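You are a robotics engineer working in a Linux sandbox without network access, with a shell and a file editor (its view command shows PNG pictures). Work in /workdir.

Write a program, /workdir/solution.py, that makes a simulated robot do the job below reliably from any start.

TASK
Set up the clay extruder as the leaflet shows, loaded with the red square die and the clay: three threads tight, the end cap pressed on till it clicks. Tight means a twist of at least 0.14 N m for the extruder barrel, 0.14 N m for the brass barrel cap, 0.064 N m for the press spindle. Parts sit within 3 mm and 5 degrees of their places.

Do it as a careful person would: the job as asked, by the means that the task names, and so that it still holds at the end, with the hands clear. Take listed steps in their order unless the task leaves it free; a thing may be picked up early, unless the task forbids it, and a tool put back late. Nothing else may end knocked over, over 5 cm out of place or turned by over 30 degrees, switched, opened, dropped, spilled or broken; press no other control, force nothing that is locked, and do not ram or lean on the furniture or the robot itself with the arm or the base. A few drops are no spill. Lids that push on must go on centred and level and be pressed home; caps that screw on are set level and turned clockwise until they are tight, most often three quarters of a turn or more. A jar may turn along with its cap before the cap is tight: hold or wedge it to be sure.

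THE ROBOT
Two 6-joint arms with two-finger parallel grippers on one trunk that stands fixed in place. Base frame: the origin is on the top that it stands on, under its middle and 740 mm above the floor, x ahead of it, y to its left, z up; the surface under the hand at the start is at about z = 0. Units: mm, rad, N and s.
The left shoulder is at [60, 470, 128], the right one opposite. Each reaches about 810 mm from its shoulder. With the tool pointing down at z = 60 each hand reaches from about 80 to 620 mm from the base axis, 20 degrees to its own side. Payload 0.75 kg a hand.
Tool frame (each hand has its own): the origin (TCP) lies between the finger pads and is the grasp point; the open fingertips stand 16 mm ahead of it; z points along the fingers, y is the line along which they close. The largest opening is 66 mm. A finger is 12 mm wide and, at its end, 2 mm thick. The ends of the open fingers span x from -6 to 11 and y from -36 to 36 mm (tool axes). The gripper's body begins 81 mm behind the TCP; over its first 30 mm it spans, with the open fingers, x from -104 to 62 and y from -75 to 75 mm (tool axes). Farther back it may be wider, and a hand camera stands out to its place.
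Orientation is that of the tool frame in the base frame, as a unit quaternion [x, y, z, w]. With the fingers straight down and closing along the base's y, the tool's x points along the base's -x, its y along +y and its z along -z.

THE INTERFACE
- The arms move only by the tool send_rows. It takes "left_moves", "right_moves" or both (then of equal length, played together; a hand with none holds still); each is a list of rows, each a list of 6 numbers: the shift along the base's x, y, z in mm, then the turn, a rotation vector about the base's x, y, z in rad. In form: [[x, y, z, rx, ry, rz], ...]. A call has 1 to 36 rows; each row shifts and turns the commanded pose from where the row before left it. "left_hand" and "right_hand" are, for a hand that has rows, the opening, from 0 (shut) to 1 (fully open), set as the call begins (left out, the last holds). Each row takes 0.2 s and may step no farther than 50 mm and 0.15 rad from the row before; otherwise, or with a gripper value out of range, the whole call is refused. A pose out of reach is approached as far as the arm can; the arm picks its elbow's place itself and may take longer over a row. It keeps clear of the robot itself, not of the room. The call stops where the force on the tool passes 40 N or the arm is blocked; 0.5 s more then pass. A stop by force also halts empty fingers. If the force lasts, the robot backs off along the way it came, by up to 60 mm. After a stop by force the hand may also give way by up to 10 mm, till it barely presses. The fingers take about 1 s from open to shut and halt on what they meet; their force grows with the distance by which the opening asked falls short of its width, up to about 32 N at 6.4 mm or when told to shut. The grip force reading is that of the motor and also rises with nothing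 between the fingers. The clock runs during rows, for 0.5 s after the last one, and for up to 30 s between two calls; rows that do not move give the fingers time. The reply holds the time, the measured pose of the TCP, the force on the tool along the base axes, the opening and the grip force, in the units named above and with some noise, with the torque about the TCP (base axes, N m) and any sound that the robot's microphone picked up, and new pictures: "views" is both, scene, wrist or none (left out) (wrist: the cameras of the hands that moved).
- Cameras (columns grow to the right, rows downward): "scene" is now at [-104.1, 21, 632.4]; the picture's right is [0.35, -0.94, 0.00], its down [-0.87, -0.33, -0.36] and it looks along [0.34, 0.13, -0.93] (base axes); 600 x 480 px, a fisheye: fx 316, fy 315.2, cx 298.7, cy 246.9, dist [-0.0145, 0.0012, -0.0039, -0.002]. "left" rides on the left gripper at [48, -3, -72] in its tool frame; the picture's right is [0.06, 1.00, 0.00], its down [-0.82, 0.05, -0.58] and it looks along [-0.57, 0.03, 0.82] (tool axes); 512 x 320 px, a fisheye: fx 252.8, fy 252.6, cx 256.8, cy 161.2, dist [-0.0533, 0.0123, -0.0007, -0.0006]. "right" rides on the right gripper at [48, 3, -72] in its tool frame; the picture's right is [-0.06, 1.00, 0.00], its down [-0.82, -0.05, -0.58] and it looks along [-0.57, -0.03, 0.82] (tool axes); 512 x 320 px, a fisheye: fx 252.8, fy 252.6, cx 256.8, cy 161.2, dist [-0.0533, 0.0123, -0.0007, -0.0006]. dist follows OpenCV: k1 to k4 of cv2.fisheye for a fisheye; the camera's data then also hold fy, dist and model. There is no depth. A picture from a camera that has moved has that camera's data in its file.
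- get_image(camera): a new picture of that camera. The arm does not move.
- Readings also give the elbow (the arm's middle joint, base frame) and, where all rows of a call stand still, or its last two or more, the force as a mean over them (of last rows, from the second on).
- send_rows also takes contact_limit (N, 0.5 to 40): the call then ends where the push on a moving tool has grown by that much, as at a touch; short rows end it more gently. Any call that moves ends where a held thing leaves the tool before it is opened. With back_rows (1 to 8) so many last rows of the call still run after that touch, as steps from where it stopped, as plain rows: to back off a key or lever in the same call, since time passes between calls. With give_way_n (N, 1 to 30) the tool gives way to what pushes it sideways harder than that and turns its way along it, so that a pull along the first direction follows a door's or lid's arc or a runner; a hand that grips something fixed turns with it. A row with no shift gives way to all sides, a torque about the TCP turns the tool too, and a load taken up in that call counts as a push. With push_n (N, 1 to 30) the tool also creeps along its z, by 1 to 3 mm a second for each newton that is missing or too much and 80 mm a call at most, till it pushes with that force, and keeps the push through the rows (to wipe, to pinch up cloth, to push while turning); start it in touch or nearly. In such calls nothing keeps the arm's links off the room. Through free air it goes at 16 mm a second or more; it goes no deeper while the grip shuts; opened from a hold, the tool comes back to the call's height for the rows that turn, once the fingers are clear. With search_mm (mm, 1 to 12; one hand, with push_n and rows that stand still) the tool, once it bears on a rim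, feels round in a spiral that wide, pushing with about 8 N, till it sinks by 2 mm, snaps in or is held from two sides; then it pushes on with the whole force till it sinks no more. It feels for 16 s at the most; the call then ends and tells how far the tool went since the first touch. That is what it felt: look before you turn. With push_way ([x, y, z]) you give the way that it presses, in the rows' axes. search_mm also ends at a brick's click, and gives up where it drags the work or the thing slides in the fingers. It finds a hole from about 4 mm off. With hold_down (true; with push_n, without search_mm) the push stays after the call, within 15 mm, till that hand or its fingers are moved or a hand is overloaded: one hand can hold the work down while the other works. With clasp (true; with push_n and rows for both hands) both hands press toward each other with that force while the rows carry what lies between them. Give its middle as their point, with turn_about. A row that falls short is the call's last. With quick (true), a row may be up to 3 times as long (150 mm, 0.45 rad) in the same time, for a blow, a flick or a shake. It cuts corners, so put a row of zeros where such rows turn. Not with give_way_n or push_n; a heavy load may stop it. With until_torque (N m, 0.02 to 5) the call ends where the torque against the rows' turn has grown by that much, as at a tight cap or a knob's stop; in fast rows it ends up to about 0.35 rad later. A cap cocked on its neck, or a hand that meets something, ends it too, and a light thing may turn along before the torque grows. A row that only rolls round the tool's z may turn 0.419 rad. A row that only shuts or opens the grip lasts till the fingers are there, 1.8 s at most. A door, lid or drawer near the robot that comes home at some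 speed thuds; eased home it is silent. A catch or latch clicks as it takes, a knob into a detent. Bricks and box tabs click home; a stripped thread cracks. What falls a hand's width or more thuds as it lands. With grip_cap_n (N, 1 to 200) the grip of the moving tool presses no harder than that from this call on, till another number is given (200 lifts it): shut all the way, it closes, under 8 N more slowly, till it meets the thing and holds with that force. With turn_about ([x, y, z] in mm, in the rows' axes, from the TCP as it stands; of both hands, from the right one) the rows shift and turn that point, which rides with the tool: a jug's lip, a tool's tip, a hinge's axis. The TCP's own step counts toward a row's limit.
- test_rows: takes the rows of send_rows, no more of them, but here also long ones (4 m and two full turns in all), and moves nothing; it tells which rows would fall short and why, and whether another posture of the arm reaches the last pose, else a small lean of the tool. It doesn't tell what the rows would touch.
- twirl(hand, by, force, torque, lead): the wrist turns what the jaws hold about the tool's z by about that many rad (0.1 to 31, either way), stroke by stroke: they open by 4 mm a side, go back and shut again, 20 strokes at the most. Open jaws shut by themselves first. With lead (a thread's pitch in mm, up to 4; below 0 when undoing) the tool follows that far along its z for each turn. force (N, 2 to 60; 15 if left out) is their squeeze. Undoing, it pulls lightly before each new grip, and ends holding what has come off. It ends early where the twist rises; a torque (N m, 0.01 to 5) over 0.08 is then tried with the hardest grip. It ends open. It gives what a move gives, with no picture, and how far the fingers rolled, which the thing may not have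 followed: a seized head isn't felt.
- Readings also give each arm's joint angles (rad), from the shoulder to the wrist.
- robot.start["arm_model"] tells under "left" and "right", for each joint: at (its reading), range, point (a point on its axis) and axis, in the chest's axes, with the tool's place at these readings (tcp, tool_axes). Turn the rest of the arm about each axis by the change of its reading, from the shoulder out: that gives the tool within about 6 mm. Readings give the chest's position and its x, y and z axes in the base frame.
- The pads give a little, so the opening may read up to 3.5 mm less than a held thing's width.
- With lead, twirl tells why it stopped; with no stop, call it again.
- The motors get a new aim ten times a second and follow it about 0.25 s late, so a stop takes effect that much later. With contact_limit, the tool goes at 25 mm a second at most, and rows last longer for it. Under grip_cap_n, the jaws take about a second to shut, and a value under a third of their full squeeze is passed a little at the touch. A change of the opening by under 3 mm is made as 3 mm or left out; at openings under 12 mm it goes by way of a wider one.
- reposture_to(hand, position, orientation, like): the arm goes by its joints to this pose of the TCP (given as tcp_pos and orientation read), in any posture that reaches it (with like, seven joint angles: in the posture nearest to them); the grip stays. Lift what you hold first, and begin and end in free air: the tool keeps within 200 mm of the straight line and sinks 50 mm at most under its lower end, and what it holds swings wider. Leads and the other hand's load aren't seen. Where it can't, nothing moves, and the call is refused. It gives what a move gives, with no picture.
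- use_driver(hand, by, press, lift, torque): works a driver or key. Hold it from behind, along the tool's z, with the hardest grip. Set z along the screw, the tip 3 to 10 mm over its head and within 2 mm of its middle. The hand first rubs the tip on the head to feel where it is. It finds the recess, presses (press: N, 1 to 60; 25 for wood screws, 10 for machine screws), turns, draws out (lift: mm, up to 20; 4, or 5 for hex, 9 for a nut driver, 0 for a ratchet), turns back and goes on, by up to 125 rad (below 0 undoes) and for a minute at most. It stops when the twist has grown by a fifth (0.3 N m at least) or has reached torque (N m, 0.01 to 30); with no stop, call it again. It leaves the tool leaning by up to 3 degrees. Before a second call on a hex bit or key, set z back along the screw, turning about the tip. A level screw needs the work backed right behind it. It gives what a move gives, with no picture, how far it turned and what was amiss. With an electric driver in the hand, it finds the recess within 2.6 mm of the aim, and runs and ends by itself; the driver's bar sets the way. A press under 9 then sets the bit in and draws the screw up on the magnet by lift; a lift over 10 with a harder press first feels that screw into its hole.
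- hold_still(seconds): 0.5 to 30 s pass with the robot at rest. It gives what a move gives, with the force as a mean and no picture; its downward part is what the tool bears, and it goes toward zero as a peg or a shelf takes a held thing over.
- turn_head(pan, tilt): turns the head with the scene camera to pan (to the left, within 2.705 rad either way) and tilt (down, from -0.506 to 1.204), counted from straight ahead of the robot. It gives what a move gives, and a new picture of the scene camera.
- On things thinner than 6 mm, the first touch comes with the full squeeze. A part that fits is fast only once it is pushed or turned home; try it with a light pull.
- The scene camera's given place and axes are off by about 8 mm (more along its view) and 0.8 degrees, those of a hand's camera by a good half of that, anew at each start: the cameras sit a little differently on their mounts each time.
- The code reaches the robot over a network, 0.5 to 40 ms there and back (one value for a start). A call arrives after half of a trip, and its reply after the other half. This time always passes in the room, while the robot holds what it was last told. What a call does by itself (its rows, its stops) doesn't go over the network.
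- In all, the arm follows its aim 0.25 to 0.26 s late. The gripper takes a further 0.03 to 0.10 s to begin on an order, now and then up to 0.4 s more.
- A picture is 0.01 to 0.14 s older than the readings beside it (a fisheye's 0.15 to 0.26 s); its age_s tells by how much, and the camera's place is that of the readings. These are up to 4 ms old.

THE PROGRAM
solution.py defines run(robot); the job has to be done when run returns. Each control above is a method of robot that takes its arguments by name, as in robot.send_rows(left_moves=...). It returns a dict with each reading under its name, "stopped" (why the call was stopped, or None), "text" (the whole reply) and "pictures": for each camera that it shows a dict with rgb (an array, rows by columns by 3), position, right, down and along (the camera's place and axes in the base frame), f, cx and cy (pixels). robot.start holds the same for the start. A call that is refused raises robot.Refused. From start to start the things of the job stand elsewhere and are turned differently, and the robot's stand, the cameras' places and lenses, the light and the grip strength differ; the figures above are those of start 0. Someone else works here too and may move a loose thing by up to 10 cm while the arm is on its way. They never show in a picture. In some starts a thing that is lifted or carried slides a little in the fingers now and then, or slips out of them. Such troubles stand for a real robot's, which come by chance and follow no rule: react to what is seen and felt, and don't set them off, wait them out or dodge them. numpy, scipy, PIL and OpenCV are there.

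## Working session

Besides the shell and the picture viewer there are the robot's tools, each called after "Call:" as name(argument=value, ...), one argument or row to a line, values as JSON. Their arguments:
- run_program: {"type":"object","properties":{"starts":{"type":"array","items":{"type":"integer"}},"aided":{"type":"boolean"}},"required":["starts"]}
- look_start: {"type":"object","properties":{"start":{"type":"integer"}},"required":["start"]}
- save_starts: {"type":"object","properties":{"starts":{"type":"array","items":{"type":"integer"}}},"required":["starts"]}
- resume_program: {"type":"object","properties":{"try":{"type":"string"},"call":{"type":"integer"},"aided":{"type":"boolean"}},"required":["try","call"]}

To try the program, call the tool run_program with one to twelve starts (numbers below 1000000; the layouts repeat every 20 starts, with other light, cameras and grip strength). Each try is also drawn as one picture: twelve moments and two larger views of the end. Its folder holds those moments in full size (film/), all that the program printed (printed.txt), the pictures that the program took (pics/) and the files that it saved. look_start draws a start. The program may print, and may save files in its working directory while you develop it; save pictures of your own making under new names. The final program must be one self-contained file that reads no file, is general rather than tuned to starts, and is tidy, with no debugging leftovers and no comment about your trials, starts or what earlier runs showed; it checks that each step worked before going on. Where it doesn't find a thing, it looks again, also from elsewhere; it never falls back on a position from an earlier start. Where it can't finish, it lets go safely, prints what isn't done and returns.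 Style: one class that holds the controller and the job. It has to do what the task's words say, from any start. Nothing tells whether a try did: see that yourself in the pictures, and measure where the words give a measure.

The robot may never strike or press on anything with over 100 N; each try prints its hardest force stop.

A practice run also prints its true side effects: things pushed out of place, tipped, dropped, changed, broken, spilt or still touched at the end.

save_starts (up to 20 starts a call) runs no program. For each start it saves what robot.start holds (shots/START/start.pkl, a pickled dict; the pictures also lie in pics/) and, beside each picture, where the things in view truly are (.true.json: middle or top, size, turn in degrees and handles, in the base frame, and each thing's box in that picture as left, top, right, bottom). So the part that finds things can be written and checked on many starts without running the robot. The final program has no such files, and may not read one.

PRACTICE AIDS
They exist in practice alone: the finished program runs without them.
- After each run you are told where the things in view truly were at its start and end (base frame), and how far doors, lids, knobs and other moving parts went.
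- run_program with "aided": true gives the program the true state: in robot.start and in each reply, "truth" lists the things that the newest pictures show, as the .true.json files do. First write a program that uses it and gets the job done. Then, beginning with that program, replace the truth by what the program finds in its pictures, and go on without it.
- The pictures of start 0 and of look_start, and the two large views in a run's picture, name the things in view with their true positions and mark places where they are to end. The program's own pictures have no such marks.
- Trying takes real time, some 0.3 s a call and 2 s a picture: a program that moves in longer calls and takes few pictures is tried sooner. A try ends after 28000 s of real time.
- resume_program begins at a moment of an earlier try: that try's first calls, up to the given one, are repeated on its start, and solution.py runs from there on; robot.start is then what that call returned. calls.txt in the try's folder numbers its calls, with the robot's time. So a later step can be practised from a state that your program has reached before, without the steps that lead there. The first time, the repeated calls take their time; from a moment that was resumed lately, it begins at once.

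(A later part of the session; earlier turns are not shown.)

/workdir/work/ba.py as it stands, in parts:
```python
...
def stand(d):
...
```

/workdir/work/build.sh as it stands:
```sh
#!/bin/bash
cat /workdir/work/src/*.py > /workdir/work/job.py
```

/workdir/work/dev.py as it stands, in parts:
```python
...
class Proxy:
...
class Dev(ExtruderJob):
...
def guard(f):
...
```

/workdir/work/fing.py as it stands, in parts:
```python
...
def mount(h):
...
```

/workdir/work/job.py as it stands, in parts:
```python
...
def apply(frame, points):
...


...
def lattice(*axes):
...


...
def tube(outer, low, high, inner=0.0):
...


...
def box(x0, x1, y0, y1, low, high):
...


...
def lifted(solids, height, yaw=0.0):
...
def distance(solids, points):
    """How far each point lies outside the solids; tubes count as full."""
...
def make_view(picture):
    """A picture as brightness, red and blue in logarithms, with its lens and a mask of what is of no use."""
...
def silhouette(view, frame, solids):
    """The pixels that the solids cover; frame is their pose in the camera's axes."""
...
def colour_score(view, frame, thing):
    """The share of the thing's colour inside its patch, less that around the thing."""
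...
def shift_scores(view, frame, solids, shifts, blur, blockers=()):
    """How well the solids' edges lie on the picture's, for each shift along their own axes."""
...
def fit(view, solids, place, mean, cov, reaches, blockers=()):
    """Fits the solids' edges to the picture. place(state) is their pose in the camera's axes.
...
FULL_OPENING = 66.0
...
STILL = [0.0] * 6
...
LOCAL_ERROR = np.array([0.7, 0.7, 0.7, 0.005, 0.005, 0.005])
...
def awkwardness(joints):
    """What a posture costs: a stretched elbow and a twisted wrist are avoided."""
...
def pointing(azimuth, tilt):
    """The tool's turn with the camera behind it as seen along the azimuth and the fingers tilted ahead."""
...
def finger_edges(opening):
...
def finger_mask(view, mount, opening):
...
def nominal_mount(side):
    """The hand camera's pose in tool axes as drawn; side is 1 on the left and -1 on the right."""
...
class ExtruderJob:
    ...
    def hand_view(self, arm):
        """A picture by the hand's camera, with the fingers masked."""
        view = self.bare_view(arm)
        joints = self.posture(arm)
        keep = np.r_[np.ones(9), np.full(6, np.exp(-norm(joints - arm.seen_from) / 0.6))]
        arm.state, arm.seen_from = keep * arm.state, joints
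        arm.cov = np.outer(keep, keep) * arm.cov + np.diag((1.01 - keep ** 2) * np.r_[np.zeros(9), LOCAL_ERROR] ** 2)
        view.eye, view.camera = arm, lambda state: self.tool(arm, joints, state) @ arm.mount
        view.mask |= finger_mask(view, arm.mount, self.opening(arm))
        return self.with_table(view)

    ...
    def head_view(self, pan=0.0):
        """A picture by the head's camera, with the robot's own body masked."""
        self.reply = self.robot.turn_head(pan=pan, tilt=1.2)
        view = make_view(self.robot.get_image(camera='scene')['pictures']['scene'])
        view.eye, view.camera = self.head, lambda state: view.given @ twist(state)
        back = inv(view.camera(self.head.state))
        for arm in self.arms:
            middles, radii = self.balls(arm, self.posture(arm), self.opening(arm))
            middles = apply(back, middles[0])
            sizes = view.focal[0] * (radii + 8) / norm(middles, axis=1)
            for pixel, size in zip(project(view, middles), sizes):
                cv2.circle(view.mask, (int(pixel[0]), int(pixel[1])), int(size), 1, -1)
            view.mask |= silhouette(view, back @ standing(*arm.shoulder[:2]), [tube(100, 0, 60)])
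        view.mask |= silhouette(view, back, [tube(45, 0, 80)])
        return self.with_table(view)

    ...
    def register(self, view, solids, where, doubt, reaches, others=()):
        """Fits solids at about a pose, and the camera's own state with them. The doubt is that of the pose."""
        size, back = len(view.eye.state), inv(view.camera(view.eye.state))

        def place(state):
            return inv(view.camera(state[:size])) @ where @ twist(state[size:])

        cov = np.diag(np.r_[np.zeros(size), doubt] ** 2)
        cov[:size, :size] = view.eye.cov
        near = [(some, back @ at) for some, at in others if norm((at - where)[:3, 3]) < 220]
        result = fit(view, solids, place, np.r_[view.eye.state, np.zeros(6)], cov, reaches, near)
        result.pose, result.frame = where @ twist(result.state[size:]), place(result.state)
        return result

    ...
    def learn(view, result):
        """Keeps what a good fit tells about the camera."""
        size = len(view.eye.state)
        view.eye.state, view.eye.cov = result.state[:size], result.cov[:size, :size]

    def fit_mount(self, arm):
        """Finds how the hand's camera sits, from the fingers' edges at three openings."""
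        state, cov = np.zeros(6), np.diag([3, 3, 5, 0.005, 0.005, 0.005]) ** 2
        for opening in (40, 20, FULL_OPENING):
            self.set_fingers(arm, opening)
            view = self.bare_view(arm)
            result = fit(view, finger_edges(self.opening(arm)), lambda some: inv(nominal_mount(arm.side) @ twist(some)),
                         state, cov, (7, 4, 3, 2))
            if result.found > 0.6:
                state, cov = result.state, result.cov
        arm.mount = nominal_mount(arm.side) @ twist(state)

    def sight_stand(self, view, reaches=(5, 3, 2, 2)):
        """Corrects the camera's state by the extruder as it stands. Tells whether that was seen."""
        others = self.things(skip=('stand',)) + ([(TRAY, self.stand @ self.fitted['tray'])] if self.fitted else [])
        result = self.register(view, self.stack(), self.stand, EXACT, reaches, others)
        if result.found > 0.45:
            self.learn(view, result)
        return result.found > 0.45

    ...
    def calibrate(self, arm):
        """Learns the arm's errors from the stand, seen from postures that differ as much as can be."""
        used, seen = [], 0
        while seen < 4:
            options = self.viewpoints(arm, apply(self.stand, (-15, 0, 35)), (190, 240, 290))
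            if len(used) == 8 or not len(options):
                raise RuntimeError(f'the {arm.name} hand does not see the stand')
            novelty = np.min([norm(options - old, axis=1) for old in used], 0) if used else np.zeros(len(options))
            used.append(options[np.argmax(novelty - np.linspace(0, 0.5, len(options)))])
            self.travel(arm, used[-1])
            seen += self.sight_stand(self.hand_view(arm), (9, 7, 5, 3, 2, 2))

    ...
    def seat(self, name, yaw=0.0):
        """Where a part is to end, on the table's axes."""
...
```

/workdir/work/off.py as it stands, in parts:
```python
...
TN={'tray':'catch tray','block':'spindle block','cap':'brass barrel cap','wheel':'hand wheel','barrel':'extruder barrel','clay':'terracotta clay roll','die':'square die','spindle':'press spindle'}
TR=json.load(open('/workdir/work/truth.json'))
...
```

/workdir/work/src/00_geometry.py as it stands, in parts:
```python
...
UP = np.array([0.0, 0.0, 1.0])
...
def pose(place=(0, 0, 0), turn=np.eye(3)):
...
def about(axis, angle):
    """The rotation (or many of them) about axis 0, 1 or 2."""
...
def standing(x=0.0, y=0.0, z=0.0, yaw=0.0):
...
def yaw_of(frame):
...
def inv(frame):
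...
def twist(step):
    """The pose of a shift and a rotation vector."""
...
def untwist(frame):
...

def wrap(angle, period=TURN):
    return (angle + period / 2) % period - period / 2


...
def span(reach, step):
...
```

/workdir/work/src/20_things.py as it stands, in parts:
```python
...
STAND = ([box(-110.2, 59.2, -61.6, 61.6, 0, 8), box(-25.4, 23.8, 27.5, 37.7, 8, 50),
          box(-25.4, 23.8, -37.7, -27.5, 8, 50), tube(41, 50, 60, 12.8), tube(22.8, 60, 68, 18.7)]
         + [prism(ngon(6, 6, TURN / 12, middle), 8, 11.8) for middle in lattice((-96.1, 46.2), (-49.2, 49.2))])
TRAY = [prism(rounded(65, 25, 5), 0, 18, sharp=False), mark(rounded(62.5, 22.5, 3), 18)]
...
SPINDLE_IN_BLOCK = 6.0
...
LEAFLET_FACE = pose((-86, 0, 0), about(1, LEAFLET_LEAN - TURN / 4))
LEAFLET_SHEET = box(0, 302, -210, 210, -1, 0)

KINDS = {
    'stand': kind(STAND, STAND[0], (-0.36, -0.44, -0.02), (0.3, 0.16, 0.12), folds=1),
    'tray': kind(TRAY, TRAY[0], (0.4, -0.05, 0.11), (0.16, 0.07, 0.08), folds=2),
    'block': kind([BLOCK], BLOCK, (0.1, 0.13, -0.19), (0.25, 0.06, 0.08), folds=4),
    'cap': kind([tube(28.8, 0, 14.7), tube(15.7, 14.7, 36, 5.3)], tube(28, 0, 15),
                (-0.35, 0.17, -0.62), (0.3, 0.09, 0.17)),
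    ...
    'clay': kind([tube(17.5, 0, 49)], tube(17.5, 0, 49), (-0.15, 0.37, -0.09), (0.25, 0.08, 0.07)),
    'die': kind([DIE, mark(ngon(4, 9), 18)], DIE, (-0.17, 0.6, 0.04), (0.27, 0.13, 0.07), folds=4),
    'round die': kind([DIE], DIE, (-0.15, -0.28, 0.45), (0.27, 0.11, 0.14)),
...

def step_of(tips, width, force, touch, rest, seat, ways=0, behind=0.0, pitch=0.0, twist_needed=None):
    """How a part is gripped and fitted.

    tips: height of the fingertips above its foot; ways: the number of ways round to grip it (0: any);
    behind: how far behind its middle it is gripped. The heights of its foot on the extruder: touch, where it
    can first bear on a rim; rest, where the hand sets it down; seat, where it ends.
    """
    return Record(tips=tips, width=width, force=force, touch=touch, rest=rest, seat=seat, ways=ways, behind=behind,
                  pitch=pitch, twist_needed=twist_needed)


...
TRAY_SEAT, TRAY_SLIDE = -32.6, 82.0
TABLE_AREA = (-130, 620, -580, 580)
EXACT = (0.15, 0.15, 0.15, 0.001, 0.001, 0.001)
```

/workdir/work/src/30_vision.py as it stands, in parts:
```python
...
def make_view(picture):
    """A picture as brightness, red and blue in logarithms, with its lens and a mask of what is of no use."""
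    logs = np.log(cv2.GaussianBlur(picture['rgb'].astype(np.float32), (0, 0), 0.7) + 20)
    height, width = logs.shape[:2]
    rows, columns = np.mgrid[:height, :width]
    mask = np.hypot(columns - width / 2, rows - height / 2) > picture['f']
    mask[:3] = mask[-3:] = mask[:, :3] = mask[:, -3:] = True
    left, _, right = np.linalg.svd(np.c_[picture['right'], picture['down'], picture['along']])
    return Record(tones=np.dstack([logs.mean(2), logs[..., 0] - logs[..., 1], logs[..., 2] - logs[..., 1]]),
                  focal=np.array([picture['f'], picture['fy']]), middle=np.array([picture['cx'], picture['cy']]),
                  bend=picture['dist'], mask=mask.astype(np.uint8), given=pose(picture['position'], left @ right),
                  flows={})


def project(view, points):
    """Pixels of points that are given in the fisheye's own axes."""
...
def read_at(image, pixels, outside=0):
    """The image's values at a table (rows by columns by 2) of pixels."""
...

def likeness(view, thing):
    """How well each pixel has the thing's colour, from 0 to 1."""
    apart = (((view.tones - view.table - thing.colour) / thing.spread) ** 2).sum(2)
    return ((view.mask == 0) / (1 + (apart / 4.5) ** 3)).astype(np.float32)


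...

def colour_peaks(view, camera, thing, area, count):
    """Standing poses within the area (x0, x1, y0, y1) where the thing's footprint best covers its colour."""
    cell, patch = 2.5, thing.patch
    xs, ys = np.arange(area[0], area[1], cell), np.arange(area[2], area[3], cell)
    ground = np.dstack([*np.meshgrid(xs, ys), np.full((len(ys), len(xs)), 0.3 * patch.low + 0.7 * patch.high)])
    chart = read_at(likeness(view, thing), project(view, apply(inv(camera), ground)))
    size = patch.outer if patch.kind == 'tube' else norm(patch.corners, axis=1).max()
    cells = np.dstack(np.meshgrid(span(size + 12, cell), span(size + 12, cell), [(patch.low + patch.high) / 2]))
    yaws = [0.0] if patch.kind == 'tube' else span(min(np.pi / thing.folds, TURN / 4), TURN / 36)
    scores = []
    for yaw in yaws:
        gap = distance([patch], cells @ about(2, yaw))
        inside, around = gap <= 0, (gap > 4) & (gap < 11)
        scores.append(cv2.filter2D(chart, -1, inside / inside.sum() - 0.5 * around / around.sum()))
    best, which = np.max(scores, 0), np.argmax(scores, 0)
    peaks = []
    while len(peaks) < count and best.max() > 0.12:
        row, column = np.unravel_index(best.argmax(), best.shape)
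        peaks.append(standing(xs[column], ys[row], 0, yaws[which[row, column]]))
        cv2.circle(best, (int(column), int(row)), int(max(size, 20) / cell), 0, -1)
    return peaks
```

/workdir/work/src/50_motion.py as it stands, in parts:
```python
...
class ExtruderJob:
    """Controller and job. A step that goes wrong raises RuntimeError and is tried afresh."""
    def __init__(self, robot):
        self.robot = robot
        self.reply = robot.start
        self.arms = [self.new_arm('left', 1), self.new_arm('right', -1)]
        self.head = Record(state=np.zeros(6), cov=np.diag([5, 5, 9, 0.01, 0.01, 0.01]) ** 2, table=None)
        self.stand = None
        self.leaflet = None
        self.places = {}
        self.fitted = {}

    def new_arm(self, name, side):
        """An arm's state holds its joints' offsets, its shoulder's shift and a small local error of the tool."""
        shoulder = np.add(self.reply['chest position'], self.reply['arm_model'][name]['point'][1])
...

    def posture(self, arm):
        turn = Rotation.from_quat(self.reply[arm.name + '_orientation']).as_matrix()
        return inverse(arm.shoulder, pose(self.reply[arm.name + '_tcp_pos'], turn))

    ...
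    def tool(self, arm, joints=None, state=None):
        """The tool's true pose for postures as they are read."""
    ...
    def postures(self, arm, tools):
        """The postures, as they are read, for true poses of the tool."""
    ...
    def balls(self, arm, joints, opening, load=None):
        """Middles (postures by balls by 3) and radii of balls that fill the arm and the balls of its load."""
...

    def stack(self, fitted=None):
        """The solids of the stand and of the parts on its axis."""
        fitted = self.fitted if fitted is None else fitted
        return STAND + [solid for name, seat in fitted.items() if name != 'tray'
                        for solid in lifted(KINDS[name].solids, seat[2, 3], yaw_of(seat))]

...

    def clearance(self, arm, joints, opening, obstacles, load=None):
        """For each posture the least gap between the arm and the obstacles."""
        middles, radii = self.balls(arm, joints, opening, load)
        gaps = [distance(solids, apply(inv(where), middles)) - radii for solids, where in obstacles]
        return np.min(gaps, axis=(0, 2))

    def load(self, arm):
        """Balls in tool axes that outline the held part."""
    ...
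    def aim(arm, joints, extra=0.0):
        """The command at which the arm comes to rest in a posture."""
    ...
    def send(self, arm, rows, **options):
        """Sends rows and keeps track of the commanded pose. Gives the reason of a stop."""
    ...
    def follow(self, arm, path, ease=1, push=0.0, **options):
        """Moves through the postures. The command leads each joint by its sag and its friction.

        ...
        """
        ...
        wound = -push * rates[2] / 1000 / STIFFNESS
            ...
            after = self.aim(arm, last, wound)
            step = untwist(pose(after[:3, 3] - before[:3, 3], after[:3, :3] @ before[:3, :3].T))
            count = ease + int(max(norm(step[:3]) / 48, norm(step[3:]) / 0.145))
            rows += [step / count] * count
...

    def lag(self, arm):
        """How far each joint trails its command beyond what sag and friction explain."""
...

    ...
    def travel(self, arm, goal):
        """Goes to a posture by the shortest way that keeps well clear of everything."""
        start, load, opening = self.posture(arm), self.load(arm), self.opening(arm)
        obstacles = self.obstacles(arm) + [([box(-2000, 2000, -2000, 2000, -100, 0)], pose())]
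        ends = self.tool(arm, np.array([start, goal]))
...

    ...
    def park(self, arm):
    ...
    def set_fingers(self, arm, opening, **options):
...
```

View /workdir/work/a.png

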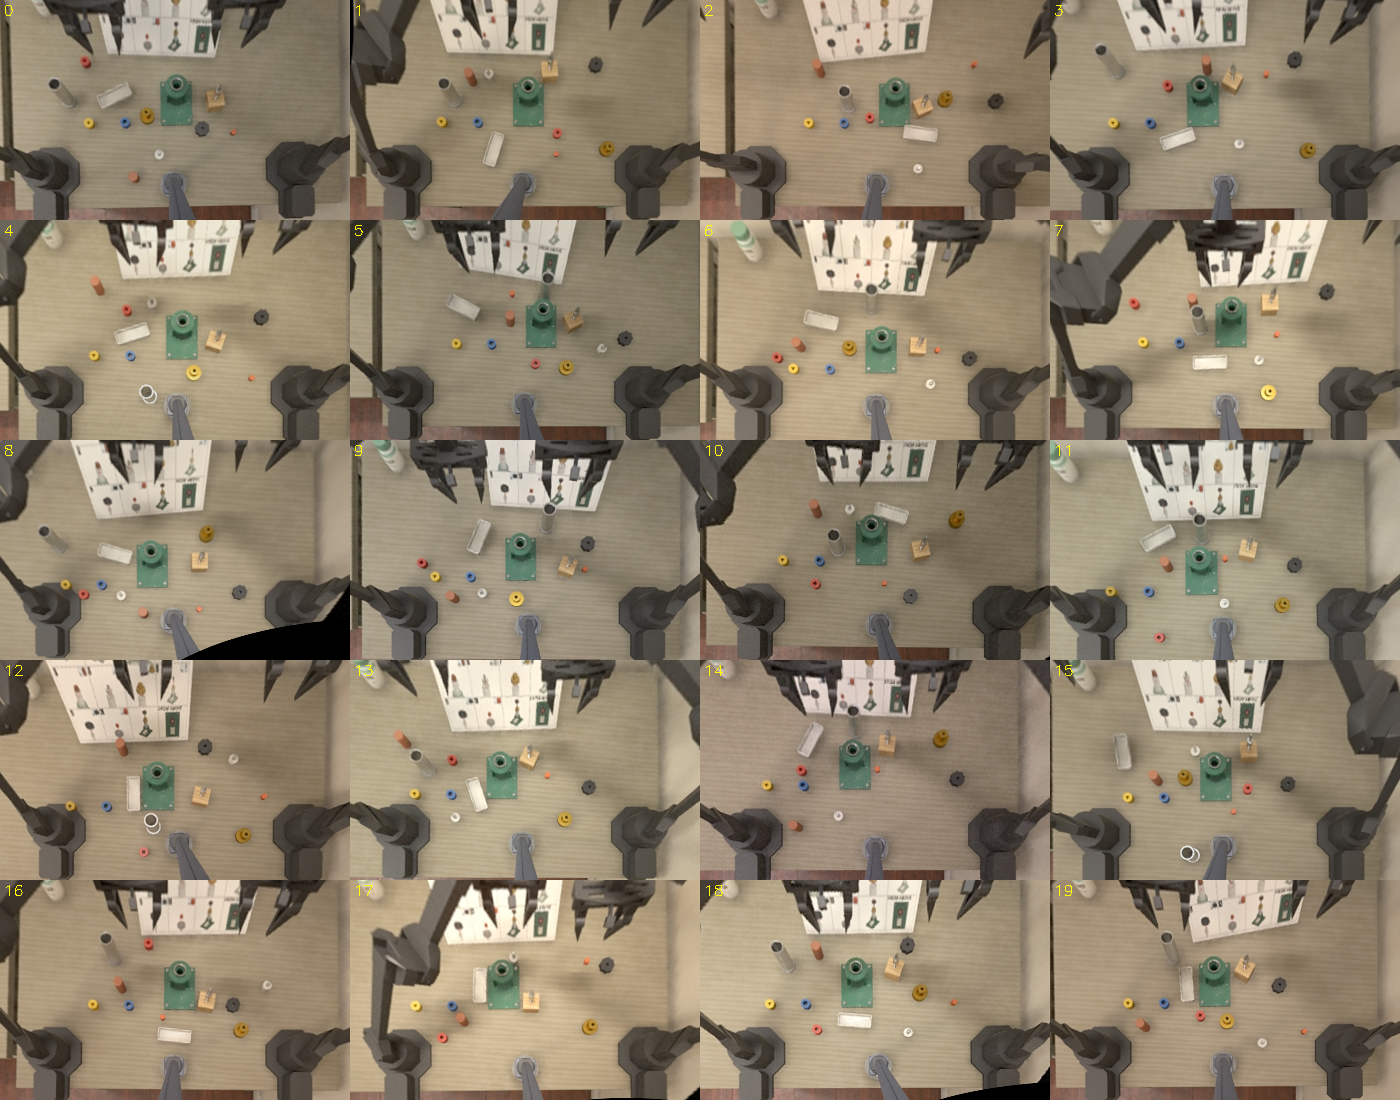

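```bash
cd /workdir/work; cp -r src src_old1; python - <<'EOF'
import re
def sub(f,a,b,n=1):
    s=open(f).read(); assert s.count(a)>=1,(f,a); open(f,'w').write(s.replace(a,b) if n==0 else s.replace(a,b,n))
f='src/30_vision.py'
sub(f,'''def likeness(view, thing):
    """How well each pixel has the thing's colour, from 0 to 1."""
    apart = (((view.tones - view.table - thing.colour) / thing.spread) ** 2).sum(2)
''','''def table_tones(view):
    """What the bare table would look like at each pixel, with its light and shade."""
    if view.table is None:
        pixels = project(view, apply(inv(view.camera(view.eye.state)), TABLE_POINTS))[None]
        usual = np.median(read_at(view.tones, pixels)[read_at(view.mask, pixels, 1) == 0], 0)
        apart = view.tones - usual
        bare = ((norm(apart[..., 1:], axis=2) < 0.05) & (view.mask == 0)).astype(np.float32)
        shade, weight = (cv2.GaussianBlur(image, (0, 0), 25) for image in (bare * apart[..., 0], bare))
        view.table = usual + (shade / (weight + 0.02))[..., None] * (1, 0, 0)
    return view.table


def likeness(view, thing):
    """How well each pixel has the thing's colour, from 0 to 1."""
    apart = (((view.tones - table_tones(view) - thing.colour) / thing.spread) ** 2).sum(2)
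''')
sub(f,"flows={})","flows={}, table=None)")
sub(f,'''def colour_peaks(view, camera, thing, area, count):
    """Standing poses within the area (x0, x1, y0, y1) where the thing's footprint best covers its colour."""
    cell, patch = 2.5, thing.patch
    xs, ys = np.arange(area[0], area[1], cell), np.arange(area[2], area[3], cell)
    ground = np.dstack([*np.meshgrid(xs, ys), np.full((len(ys), len(xs)), 0.3 * patch.low + 0.7 * patch.high)])
    chart = read_at(likeness(view, thing), project(view, apply(inv(camera), ground)))
''','''def colour_peaks(view, thing, leaflet, count):
    """Standing poses where the thing's footprint best covers its colour, clear of the leaflet's pictures."""
    cell, patch = 2.5, thing.patch
    xs, ys = np.arange(-130, 620, cell), np.arange(-580, 580, cell)
    ground = np.dstack([*np.meshgrid(xs, ys), np.full((len(ys), len(xs)), 0.3 * patch.low + 0.7 * patch.high)])
    chart = read_at(likeness(view, thing), project(view, apply(inv(view.camera(view.eye.state)), ground)))
    chart[distance([LEAFLET_GROUND], apply(inv(leaflet), ground)) < 0] = 0
''')
f='src/20_things.py'
sub(f,"LEAFLET_SHEET = box(0, 302, -210, 210, -1, 0)\n","LEAFLET_SHEET = box(0, 302, -210, 210, -1, 0)\nLEAFLET_GROUND = box(-95, 600, -225, 225, -1, 300)\n")
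sub(f,"TABLE_AREA = (-130, 620, -580, 580)\n","TABLE_POINTS = lattice(np.arange(40, 480, 8), np.arange(-440, 440, 8), [0])\n")
sub(f,"(-0.17, 0.6, 0.04), (0.27, 0.13, 0.07)","(-0.17, 0.65, 0.04), (0.27, 0.16, 0.07)")
EOF
grep -n "table" src/50_motion.py src/60_seeing.py
```

```text
src/50_motion.py:10:        self.head = Record(state=np.zeros(6), cov=np.diag([5, 5, 9, 0.01, 0.01, 0.01]) ** 2, table=None)
src/50_motion.py:20:        arm = Record(name=name, side=side, shoulder=shoulder, mount=nominal_mount(side), table=None,
src/50_motion.py:65:        """Solids and pose of the extruder and of all that stands on the table."""
src/60_seeing.py:12:        return self.with_table(view)
src/60_seeing.py:32:        return self.with_table(view)
src/60_seeing.py:34:    def with_table(self, view):
src/60_seeing.py:35:        """Adds the table's colour, which is taken from a camera's first picture."""
src/60_seeing.py:36:        if view.eye.table is None:
src/60_seeing.py:39:            view.eye.table = np.median(read_at(view.tones, pixels)[read_at(view.mask, pixels, 1) == 0], 0)
src/60_seeing.py:40:        view.table = view.eye.table
src/60_seeing.py:125:            white = (view.tones[..., 0] > view.table[0] + 0.25) & (view.mask == 0)
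src/60_seeing.py:141:        """Finds the stand and all that stands on the table with the head's camera."""
```

```bash
cd /workdir/work; cat > src/60_seeing.py <<'EOF'
    # -------- seeing

    def bare_view(self, arm):
        self.send(arm, [STILL], views='wrist')
        return make_view(self.reply['pictures'][arm.name])

    def hand_view(self, arm):
        """A picture by the hand's camera, with the fingers masked."""
        view = self.bare_view(arm)
        joints = self.posture(arm)
        keep = np.r_[np.ones(9), np.full(6, np.exp(-norm(joints - arm.seen_from) / 0.6))]
        arm.state, arm.seen_from = keep * arm.state, joints
        arm.cov = np.outer(keep, keep) * arm.cov + np.diag((1.01 - keep ** 2) * np.r_[np.zeros(9), LOCAL_ERROR] ** 2)
        view.eye, view.camera = arm, lambda state: self.tool(arm, joints, state) @ arm.mount
        view.mask |= finger_mask(view, arm.mount, self.opening(arm))
        return view

    def head_view(self, pan):
        """A picture by the head's camera, with the robot's own body masked."""
        self.reply = self.robot.turn_head(pan=pan, tilt=1.2)
        view = make_view(self.robot.get_image(camera='scene')['pictures']['scene'])
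        view.eye, view.camera = self.head, lambda state: view.given @ twist(state)
        back = inv(view.camera(self.head.state))
        for arm in self.arms:
            middles, radii = self.balls(arm, self.posture(arm), self.opening(arm))
            middles = apply(back, middles[0])
            sizes = view.focal[0] * (radii + 8) / norm(middles, axis=1)
            for pixel, size in zip(project(view, middles), sizes):
                cv2.circle(view.mask, (int(pixel[0]), int(pixel[1])), int(size), 1, -1)
            view.mask |= silhouette(view, back @ standing(*arm.shoulder[:2]), [tube(100, 0, 60)])
        view.mask |= silhouette(view, back, [tube(45, 0, 80)])
        return view

    @staticmethod
    def cover(view, things):
        """Masks things that are known."""
        for solids, where in things:
            view.mask |= silhouette(view, inv(view.camera(view.eye.state)) @ where, solids)

    def register(self, view, solids, where, doubt, reaches, others=()):
        """Fits solids at about a pose, and the camera's own state with them. The doubt is that of the pose."""
        size, back = len(view.eye.state), inv(view.camera(view.eye.state))

        def place(state):
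            return inv(view.camera(state[:size])) @ where @ twist(state[size:])

        cov = np.diag(np.r_[np.zeros(size), doubt] ** 2)
        cov[:size, :size] = view.eye.cov
        near = [(some, back @ at) for some, at in others if norm((at - where)[:2, 3]) < 220]
        result = fit(view, solids, place, np.r_[view.eye.state, np.zeros(6)], cov, reaches, near)
        result.pose, result.frame = where @ twist(result.state[size:]), place(result.state)
        return result

    @staticmethod
    def learn(view, result):
        """Keeps what a good fit tells about the camera."""
        size = len(view.eye.state)
        view.eye.state, view.eye.cov = result.state[:size], result.cov[:size, :size]

    def fit_mount(self, arm):
        """Finds how the hand's camera sits, from the fingers' edges at three openings."""
        state, cov = np.zeros(6), np.diag([3, 3, 5, 0.005, 0.005, 0.005]) ** 2
        for opening in (40, 20, FULL_OPENING):
            self.set_fingers(arm, opening)
            view = self.bare_view(arm)
            result = fit(view, finger_edges(self.opening(arm)), lambda some: inv(nominal_mount(arm.side) @ twist(some)),
                         state, cov, (7, 4, 3, 2))
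            if result.found > 0.6:
                state, cov = result.state, result.cov
        arm.mount = nominal_mount(arm.side) @ twist(state)

    def sight_stand(self, view, reaches=(5, 3, 2, 2)):
        """Corrects the camera's state by the extruder as it stands. Tells whether that was seen."""
        result = self.register(view, self.stack(), self.stand, EXACT, reaches, self.things(skip=('stand',)))
        if result.found > 0.45:
            self.learn(view, result)
        return result.found > 0.45

    def viewpoints(self, arm, target, distances):
        """Postures above all loose things from which the hand's camera looks at a point, best first."""
        toward = np.arctan2(*(target - arm.shoulder)[1::-1])
        options = lattice(toward + span(1.6, 0.4), (0, 0.25, 0.5, 0.75), distances)
        cameras = pose(target, pointing(options[:, 0], options[:, 1]) @ arm.mount[:3, :3] @ about(0, 0.2))
        joints = self.postures(arm, cameras @ pose(np.outer(-options[:, 2], UP)) @ inv(arm.mount))
        cost = awkwardness(joints) + options[:, 2] / 100
        cost[self.clearance(arm, joints, FULL_OPENING, self.obstacles(arm) + [(TABLE, standing(z=70))]) < 40] = np.inf
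        return joints[np.argsort(cost)[:np.isfinite(cost).sum()]]

    def look_round(self, arm, target, distances, count):
        """Yields pictures of a point from postures that differ as much as can be."""
        self.park(self.other(arm))
        options, used = self.viewpoints(arm, target, distances), []
        for _ in range(min(count, len(options))):
            novelty = np.min([norm(options - old, axis=1) for old in used], 0) if used else 0
            used.append(options[np.argmax(novelty - np.linspace(0, 0.5, len(options)))])
            self.travel(arm, used[-1])
            yield self.hand_view(arm)

    def calibrate(self, arm):
        """Learns how the hand's camera sits and, from the stand, the errors of the arm's readings."""
        self.fit_mount(arm)
        seen = 0
        for view in self.look_round(arm, apply(self.stand, (-15, 0, 35)), (210, 250, 290), 8):
            seen += self.sight_stand(view, (9, 7, 5, 3, 2, 2))
            if seen == 4:
                arm.calibrated = True
                return
        raise RuntimeError(f'the {arm.name} hand does not see the stand')

    def measure(self, view, name, doubt):
        """Corrects a thing's place by a hand's picture. Tells whether it was seen there."""
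        thing, others = KINDS[name], self.things(skip=(name,))
        result = self.register(view, thing.solids, self.places[name], doubt, (4, 3, 2, 2), others)
        if result.found > 0.4 and name in ('die', 'wheel', 'spindle'):
            result = self.register(view, thing.solids, self.turned_right(view, thing, result), doubt, (3, 2, 2), others)
        if result.found > 0.5:
            self.learn(view, result)
            self.places[name] = result.pose
        return result.found > 0.5

    @staticmethod
    def turned_right(view, thing, result):
        """The fitted pose, turned so that the thing's hole or hexagon lies on the picture's edges."""
        yaws, shifts = span(np.pi / thing.folds, 0.04), lattice(span(0.4, 0.4), span(0.4, 0.4), [0])
        frames = result.frame @ pose(turn=about(2, yaws))
        scores = sum(np.array([shift_scores(view, frame, [solid], shifts, 0.8, [(thing.solids, frame)]).max()
                               for frame in frames]) for solid in thing.solids if solid.kind != 'tube')
        return result.pose @ standing(yaw=yaws[scores.argmax()])

    # -------- finding things

    def seek(self, view, name):
        """Where a kind of thing stands on the table by its colour and its edges, or None."""
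        thing, best, least = KINDS[name], None, 0.75
        for peak in colour_peaks(view, thing, self.leaflet, 4):
            result = self.register(view, thing.solids, peak, on_table(name, 4), (4, 3, 2, 2))
            colour = colour_score(view, result.frame, thing)
            if colour > 0.2 and result.found + 0.6 * colour > least:
                best, least = standing(*result.pose[:2, 3], 0, yaw_of(result.pose)), result.found + 0.6 * colour
        return best

    def note(self, view, names):
        """Notes the places of those of the things that a picture shows. Gives the names of the others."""
        self.cover(view, self.things(skip=names))
        for name in list(names):
            where = self.seek(view, name)
            if where is not None:
                self.put(name, where)
                self.cover(view, [(KINDS[name].solids, where)])
                names = [other for other in names if other != name]
        return names

    def put(self, name, where):
        """Notes a thing's place; the spindle goes with its block till it is drawn out."""
        self.places[name] = where
        if name == 'block' and self.spindle_in_block:
            self.places['spindle'] = where @ standing(z=SPINDLE_IN_BLOCK)

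    def find_leaflet(self, view):
        """The leaflet is the largest white patch."""
        white = (view.tones[..., 0] > np.median(table_tones(view)[..., 0]) + 0.25) & (view.mask == 0)
        _, labels, stats, _ = cv2.connectedComponentsWithStats(white.astype(np.uint8))
        paper, back = np.zeros_like(view.mask), inv(view.camera(self.head.state))
        cv2.fillConvexPoly(paper, cv2.convexHull(cv2.findNonZero(
            (labels == 1 + stats[1:, cv2.CC_STAT_AREA].argmax()).astype(np.uint8))), 1)
        sheet = apply(LEAFLET_FACE, lattice(np.linspace(-60, 360, 29), np.linspace(-270, 270, 37), [0]))
        inside = distance([LEAFLET_SHEET], apply(inv(LEAFLET_FACE), sheet)) < 0.1
        best = np.array([600.0, 0.0, 0.0])
        for steps in ((32, 60, 0.12), (8, 12, 0.03), (2, 3, 0.01)):
            options = best + lattice(*(span(5 * step, step) for step in steps))
            points = np.array([apply(back @ standing(x, y, 0, yaw), sheet) for x, y, yaw in options])
            best = options[(read_at(paper, project(view, points)) @ (2.0 * inside - 1)).argmax()]
        return standing(best[0], best[1], 0, best[2])

    def survey(self):
        """Finds the stand and the loose things with the head's camera. What is hidden now keeps its place."""
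        names = [name for name in KINDS if name not in ('stand', 'spindle', *self.fitted) and not self.mounted(name)]
        for pan in (0.0, 0.6, -0.6):
            view = self.head_view(pan)
            if self.stand is None:
                self.leaflet = self.find_leaflet(view)
                self.stand = self.seek(view, 'stand')
            if self.stand is not None:
                self.sight_stand(view, (3, 2, 2))
                names = self.note(view, names)
            if self.missing() == []:
                break
        if self.stand is None:
            raise RuntimeError('the stand is not seen')

    def missing(self):
        return [name for name in KINDS if name not in ('stand', 'spindle', *self.fitted, *self.places)]

    def search(self):
        """Looks for missing things with the hands' cameras, first where the extruder hides the table from the head."""
        behind = self.stand[:3, 3] * (1 + 110 / norm(self.stand[:3, 3]))
        for target in [behind, *lattice((400, 220, 60), (150, -150, 330, -330), [0])]:
            for arm in sorted(self.arms, key=lambda some: -some.side * target[1])[:1 + (target is behind)]:
                if self.missing():
                    for view in self.look_round(arm, target, (260, 300), 1):
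                        self.sight_stand(view)
                        self.note(view, self.missing())

EOF
python - <<'EOF'
def sub(f,a,b,n=1):
    s=open(f).read(); assert s.count(a)>=1,(f,a); open(f,'w').write(s.replace(a,b) if n==0 else s.replace(a,b,n))
f='src/20_things.py'
s=open(f).read(); i=s.index('def step_of')
s=s[:i]+'''def on_table(name, doubt):
    """How doubtful the pose of a thing is that stands on the table within about so many mm."""
    return doubt, doubt, 0.2, 0.002, 0.002, 0.1 if KINDS[name].folds else 1e-4


def step_of(tips, width, force, touch, rest, seat, ways=0, behind=0.0, pitch=0.0, twist_needed=0.0):
    """How a part is gripped and fitted.

    tips: height of the fingertips above its foot; ways: the number of ways round to grip it (0: any);
    behind: how far behind its middle it is gripped. The heights of its foot on the extruder: touch, where it
    can first bear on a rim; rest, where the hand sets it down; seat, where it ends.
    """
    return Record(tips=tips, width=width, force=force, touch=touch, rest=rest, seat=seat, ways=ways, behind=behind,
                  pitch=pitch, twist_needed=twist_needed)


STEPS = {
    'tray': step_of(10.5, 50, 25, 8, 8, 8, ways=2, behind=32),
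    'die': step_of(10, 35.5, 20, 68, 61.5, 60),
    'barrel': step_of(60, 46.3, 32, 68, 66, 60, pitch=2, twist_needed=0.14),
    'clay': step_of(36, 35, 5, 148, 114, 78),
    'piston': step_of(15, 13, 20, 148, 133, 128),
    'cap': step_of(19, 31.4, 32, 148, 145, 139, pitch=2, twist_needed=0.14),
    'spindle': step_of(51.5, 21.4, 32, 175, 174, 162, pitch=3, twist_needed=0.064),
    'wheel': step_of(2, 52.5, 20, 251, 227.5, 227, ways=8),
    'end cap': step_of(3, 19.6, 20, 251, 245, 241),
}
TILTS = (0.0, 0.13, 0.26, 0.39, 0.52)
TRAY_SEAT, TRAY_SLIDE = -32.6, 82.0
TRAY_LANE = [box(-195, -100, -42, 42, 0, 100)]
TABLE = [box(-2000, 2000, -2000, 2000, -100, 0)]
TABLE_POINTS = lattice(np.arange(40, 480, 8), np.arange(-440, 440, 8), [0])
EXACT = (0.15, 0.15, 0.15, 0.001, 0.001, 0.001)

'''
open(f,'w').write(s)
f='src/50_motion.py'
sub(f,", table=None)\n        self.stand",")\n        self.stand")
sub(f,'''        self.fitted = {}
''','''        self.fitted = {}
        self.fastened = set()
        self.spindle_in_block = True
''')
sub(f,'''        arm = Record(name=name, side=side, shoulder=shoulder, mount=nominal_mount(side), table=None,
                     state=np.zeros(15), cov=np.diag(doubt ** 2), way=np.zeros(6), bias=np.zeros(6),
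                     anchored=False, held=None, grip=None)''','''        arm = Record(name=name, side=side, shoulder=shoulder, mount=nominal_mount(side), calibrated=False,
                     state=np.zeros(15), cov=np.diag(doubt ** 2), way=np.zeros(6), bias=np.zeros(6),
                     anchored=False, held=None, grip=None, shunned=[])''')
sub(f,'''    def posture(self, arm):''','''    def other(self, arm):
        return self.arms[arm is self.arms[0]]

    def posture(self, arm):''')
s=open(f).read(); i=s.index('    def stack('); k=s.index('    def clearance(')
s=s[:i]+'''    def stack(self):
        """The solids of the stand and of the parts on its axis."""
        return STAND + [solid for name, seat in self.fitted.items() if name != 'tray'
                        for solid in lifted(KINDS[name].solids, seat[2, 3], yaw_of(seat))]

    def mounted(self, name):
        """Tells whether a part that is not yet fitted already sits on the extruder."""
        return name in self.places and self.places[name][2, 3] > 7

    def things(self, skip=()):
        """Solids and pose of the extruder and of all that stands on the table."""
        found = [(KINDS[name].solids, where) for name, where in self.places.items() if name not in skip]
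        if 'tray' in self.fitted:
            found.append((TRAY, self.stand @ self.fitted['tray']))
        if self.stand is not None and 'stand' not in skip:
            found.append((self.stack(), self.stand))
        return found

    def obstacles(self, arm, skip=()):
        """The things, the other hand, the arms' feet, the head's post and the leaflet."""
        found = self.things(skip) + [
            ([tube(105, -20, 400)], pose(self.tool(self.other(arm))[:3, 3])),
            ([tube(100, 0, 120)], standing(*self.other(arm).shoulder[:2])),
            ([tube(104, 0, 66)], standing(*arm.shoulder[:2])),
            ([tube(40, 0, 88)], pose()), ([tube(20, 0, 560)], pose((6, 0, 90), about(1, -0.36)))]
        if self.leaflet is not None:
            found += [([LEAFLET_SHEET], self.leaflet @ LEAFLET_FACE), ([box(0, 96, -210, 210, 0, 150)], self.leaflet)]
        return found

'''+s[k:]
open(f,'w').write(s)
sub(f,"[([box(-2000, 2000, -2000, 2000, -100, 0)], pose())]","[(TABLE, pose())]")
sub(f,'''            step = untwist(pose(after[:3, 3] - before[:3, 3], after[:3, :3] @ before[:3, :3].T))
''','''            step = row_between(before, after)
''')
sub(f,'''    def lag(self, arm):''','''    def falls_short(self, arm, path):
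        """Asks the robot whether its own body or its reach would keep the arm off a path."""
        commands = [arm.command] + [self.aim(arm, joints) for joints in path]
        rows = [row_between(before, after).tolist() for before, after in zip(commands, commands[1:])]
        return any('fall short' in key for key in self.robot.test_rows(**{arm.name + '_moves': rows}))

    def lag(self, arm):''')
f='src/00_geometry.py'
sub(f,'''def wrap(''','''def row_between(before, after):
    """The shift and the turn, both along the base's axes, from one pose to another."""
    return untwist(pose(after[:3, 3] - before[:3, 3], after[:3, :3] @ before[:3, :3].T))


def wrap(''')
EOF
./build.sh; export OMP_NUM_THREADS=1 OPENBLAS_NUM_THREADS=1; cat > t_survey.py <<'EOF'
from off import *
class R:
    def __init__(s,st,pic): s.start=st; s.pic=pic
    def turn_head(s,**k): return s.start
    def get_image(s,**k): return dict(pictures=dict(scene=s.pic))
def test(s,parked):
    st=pickle.load(open(f'/workdir/shots/{s}/start.pkl','rb')); T=TR[str(s%20)]
    if parked:
        d=pickle.load(open(f'/workdir/runs/005_start{s}/scene.pkl','rb')); pic=d['pictures']['scene']; st={**st,**{k:v for k,v in d.items() if k.startswith(('left_','right_'))}}
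    else: pic=st['pictures']['scene']
    j=ExtruderJob(R(st,pic)); t0=time.time()
    v=j.head_view(0); j.leaflet=j.find_leaflet(v); j.stand=j.seek(v,'stand')
    if j.stand is None: print(s,'NO STAND'); return
    j.sight_stand(v,(3,2,2)); j.note(v,j.missing())
    c=T['round die']['centre']; M=standing(c[0]+100,c[1]-200)@inv(j.stand)
    e={n:norm((M@w)[:2,3]-T[TN.get(n,n)]['centre'][:2]) for n,w in j.places.items()}
    print(s,f'{time.time()-t0:.0f}s','missing',j.missing(),'bad',{n:int(x) for n,x in e.items() if x>12},'max %.0f'%max(x for x in e.values() if x<=12),'leaf',(M@j.leaflet)[:2,3]-T['leaflet']['centre'][:2] if 'leaflet' in T else '',flush=True)
a=sys.argv[1]
if a=='p':
    for s in (0,4,6,8,13,19): test(s,True)
else:
    for s in range(int(a),int(sys.argv[2])): test(s,False)
EOF
(python t_survey.py p; python t_survey.py 20 30) > /tmp/a.txt 2>&1 & python t_survey.py 30 46 > /tmp/b.txt 2>&1; wait; cat /tmp/a.txt /tmp/b.txt
```

```text
0 4s missing [] bad {'tray': 223} max 5 leaf [  7.  -16.4]
4 5s missing [] bad {} max 8 leaf [ 3.5 -4.6]
6 4s missing [] bad {} max 8 leaf [-6.3 -0. ]
8 5s missing [] bad {} max 2 leaf [-30.1 -13. ]
13 4s missing [] bad {'clay': 12} max 6 leaf [-19.8 -11.4]
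19 5s missing [] bad {} max 3 leaf [-2.3 -0.4]
20 5s missing [] bad {} max 9 leaf [33.  48.1]
21 5s missing [] bad {} max 4 leaf [-36.8 -16.6]
22 5s missing [] bad {} max 4 leaf 
23 4s missing ['barrel'] bad {} max 7 leaf [166.4 236.7]
24 3s missing [] bad {} max 4 leaf [ 19.6 -89.4]
25 4s missing ['wheel'] bad {} max 4 leaf [-228.1 -420.8]
26 5s missing [] bad {} max 6 leaf [ 1.7 -3.2]
27 5s missing ['wheel'] bad {} max 5 leaf [-203.  -266.4]
28 5s missing [] bad {} max 4 leaf [-34.1 -24.8]
29 4s missing ['barrel'] bad {} max 3 leaf [ -4.  101.6]
30 5s missing ['cap'] bad {} max 3 leaf [-281.4 -400.2]
31 5s missing ['triangle die'] bad {} max 4 leaf [-8.7 -7.2]
32 5s missing [] bad {} max 6 leaf [ 1.1 -2.6]
33 5s missing [] bad {} max 8 leaf [-203.6 -447.1]
34 4s missing ['barrel'] bad {} max 4 leaf [  5.5 -33.1]
35 5s missing [] bad {} max 5 leaf [23.6 95.5]
36 5s missing ['piston'] bad {} max 4 leaf [-256.1 -301.8]
37 5s missing [] bad {} max 4 leaf [-3.6 -1. ]
38 5s missing [] bad {} max 7 leaf [-3.2 -4.8]
39 5s missing [] bad {} max 2 leaf [80.8 73.6]
40 4s missing [] bad {} max 4 leaf [-6.1 -1.8]
41 4s missing [] bad {} max 6 leaf [175.2 278.5]
42 5s missing [] bad {} max 5 leaf 
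43 4s missing ['wheel', 'barrel'] bad {} max 6 leaf [-250.9 -503.5]
44 5s missing [] bad {} max 6 leaf [ 33.4 -56.3]
45 4s missing [] bad {} max 4 leaf [  30.9 -106.6]
```

```bash
cd /workdir; cat > solution.py <<'EOF'
import sys; sys.path.insert(0,'/workdir/work')
from dev import *
def run(robot):
    j=Dev(Proxy(robot))
    def go():
        for a in j.arms: j.park(a)
        out=[]
        for pan in (0,.6,-.6):
            r=robot.turn_head(pan=pan,tilt=1.2); out.append((r,robot.get_image(camera='scene')))
        pickle.dump((robot.start,out),open('heads.pkl','wb'))
    guard(go)
EOF
```

```text
(no output)
```

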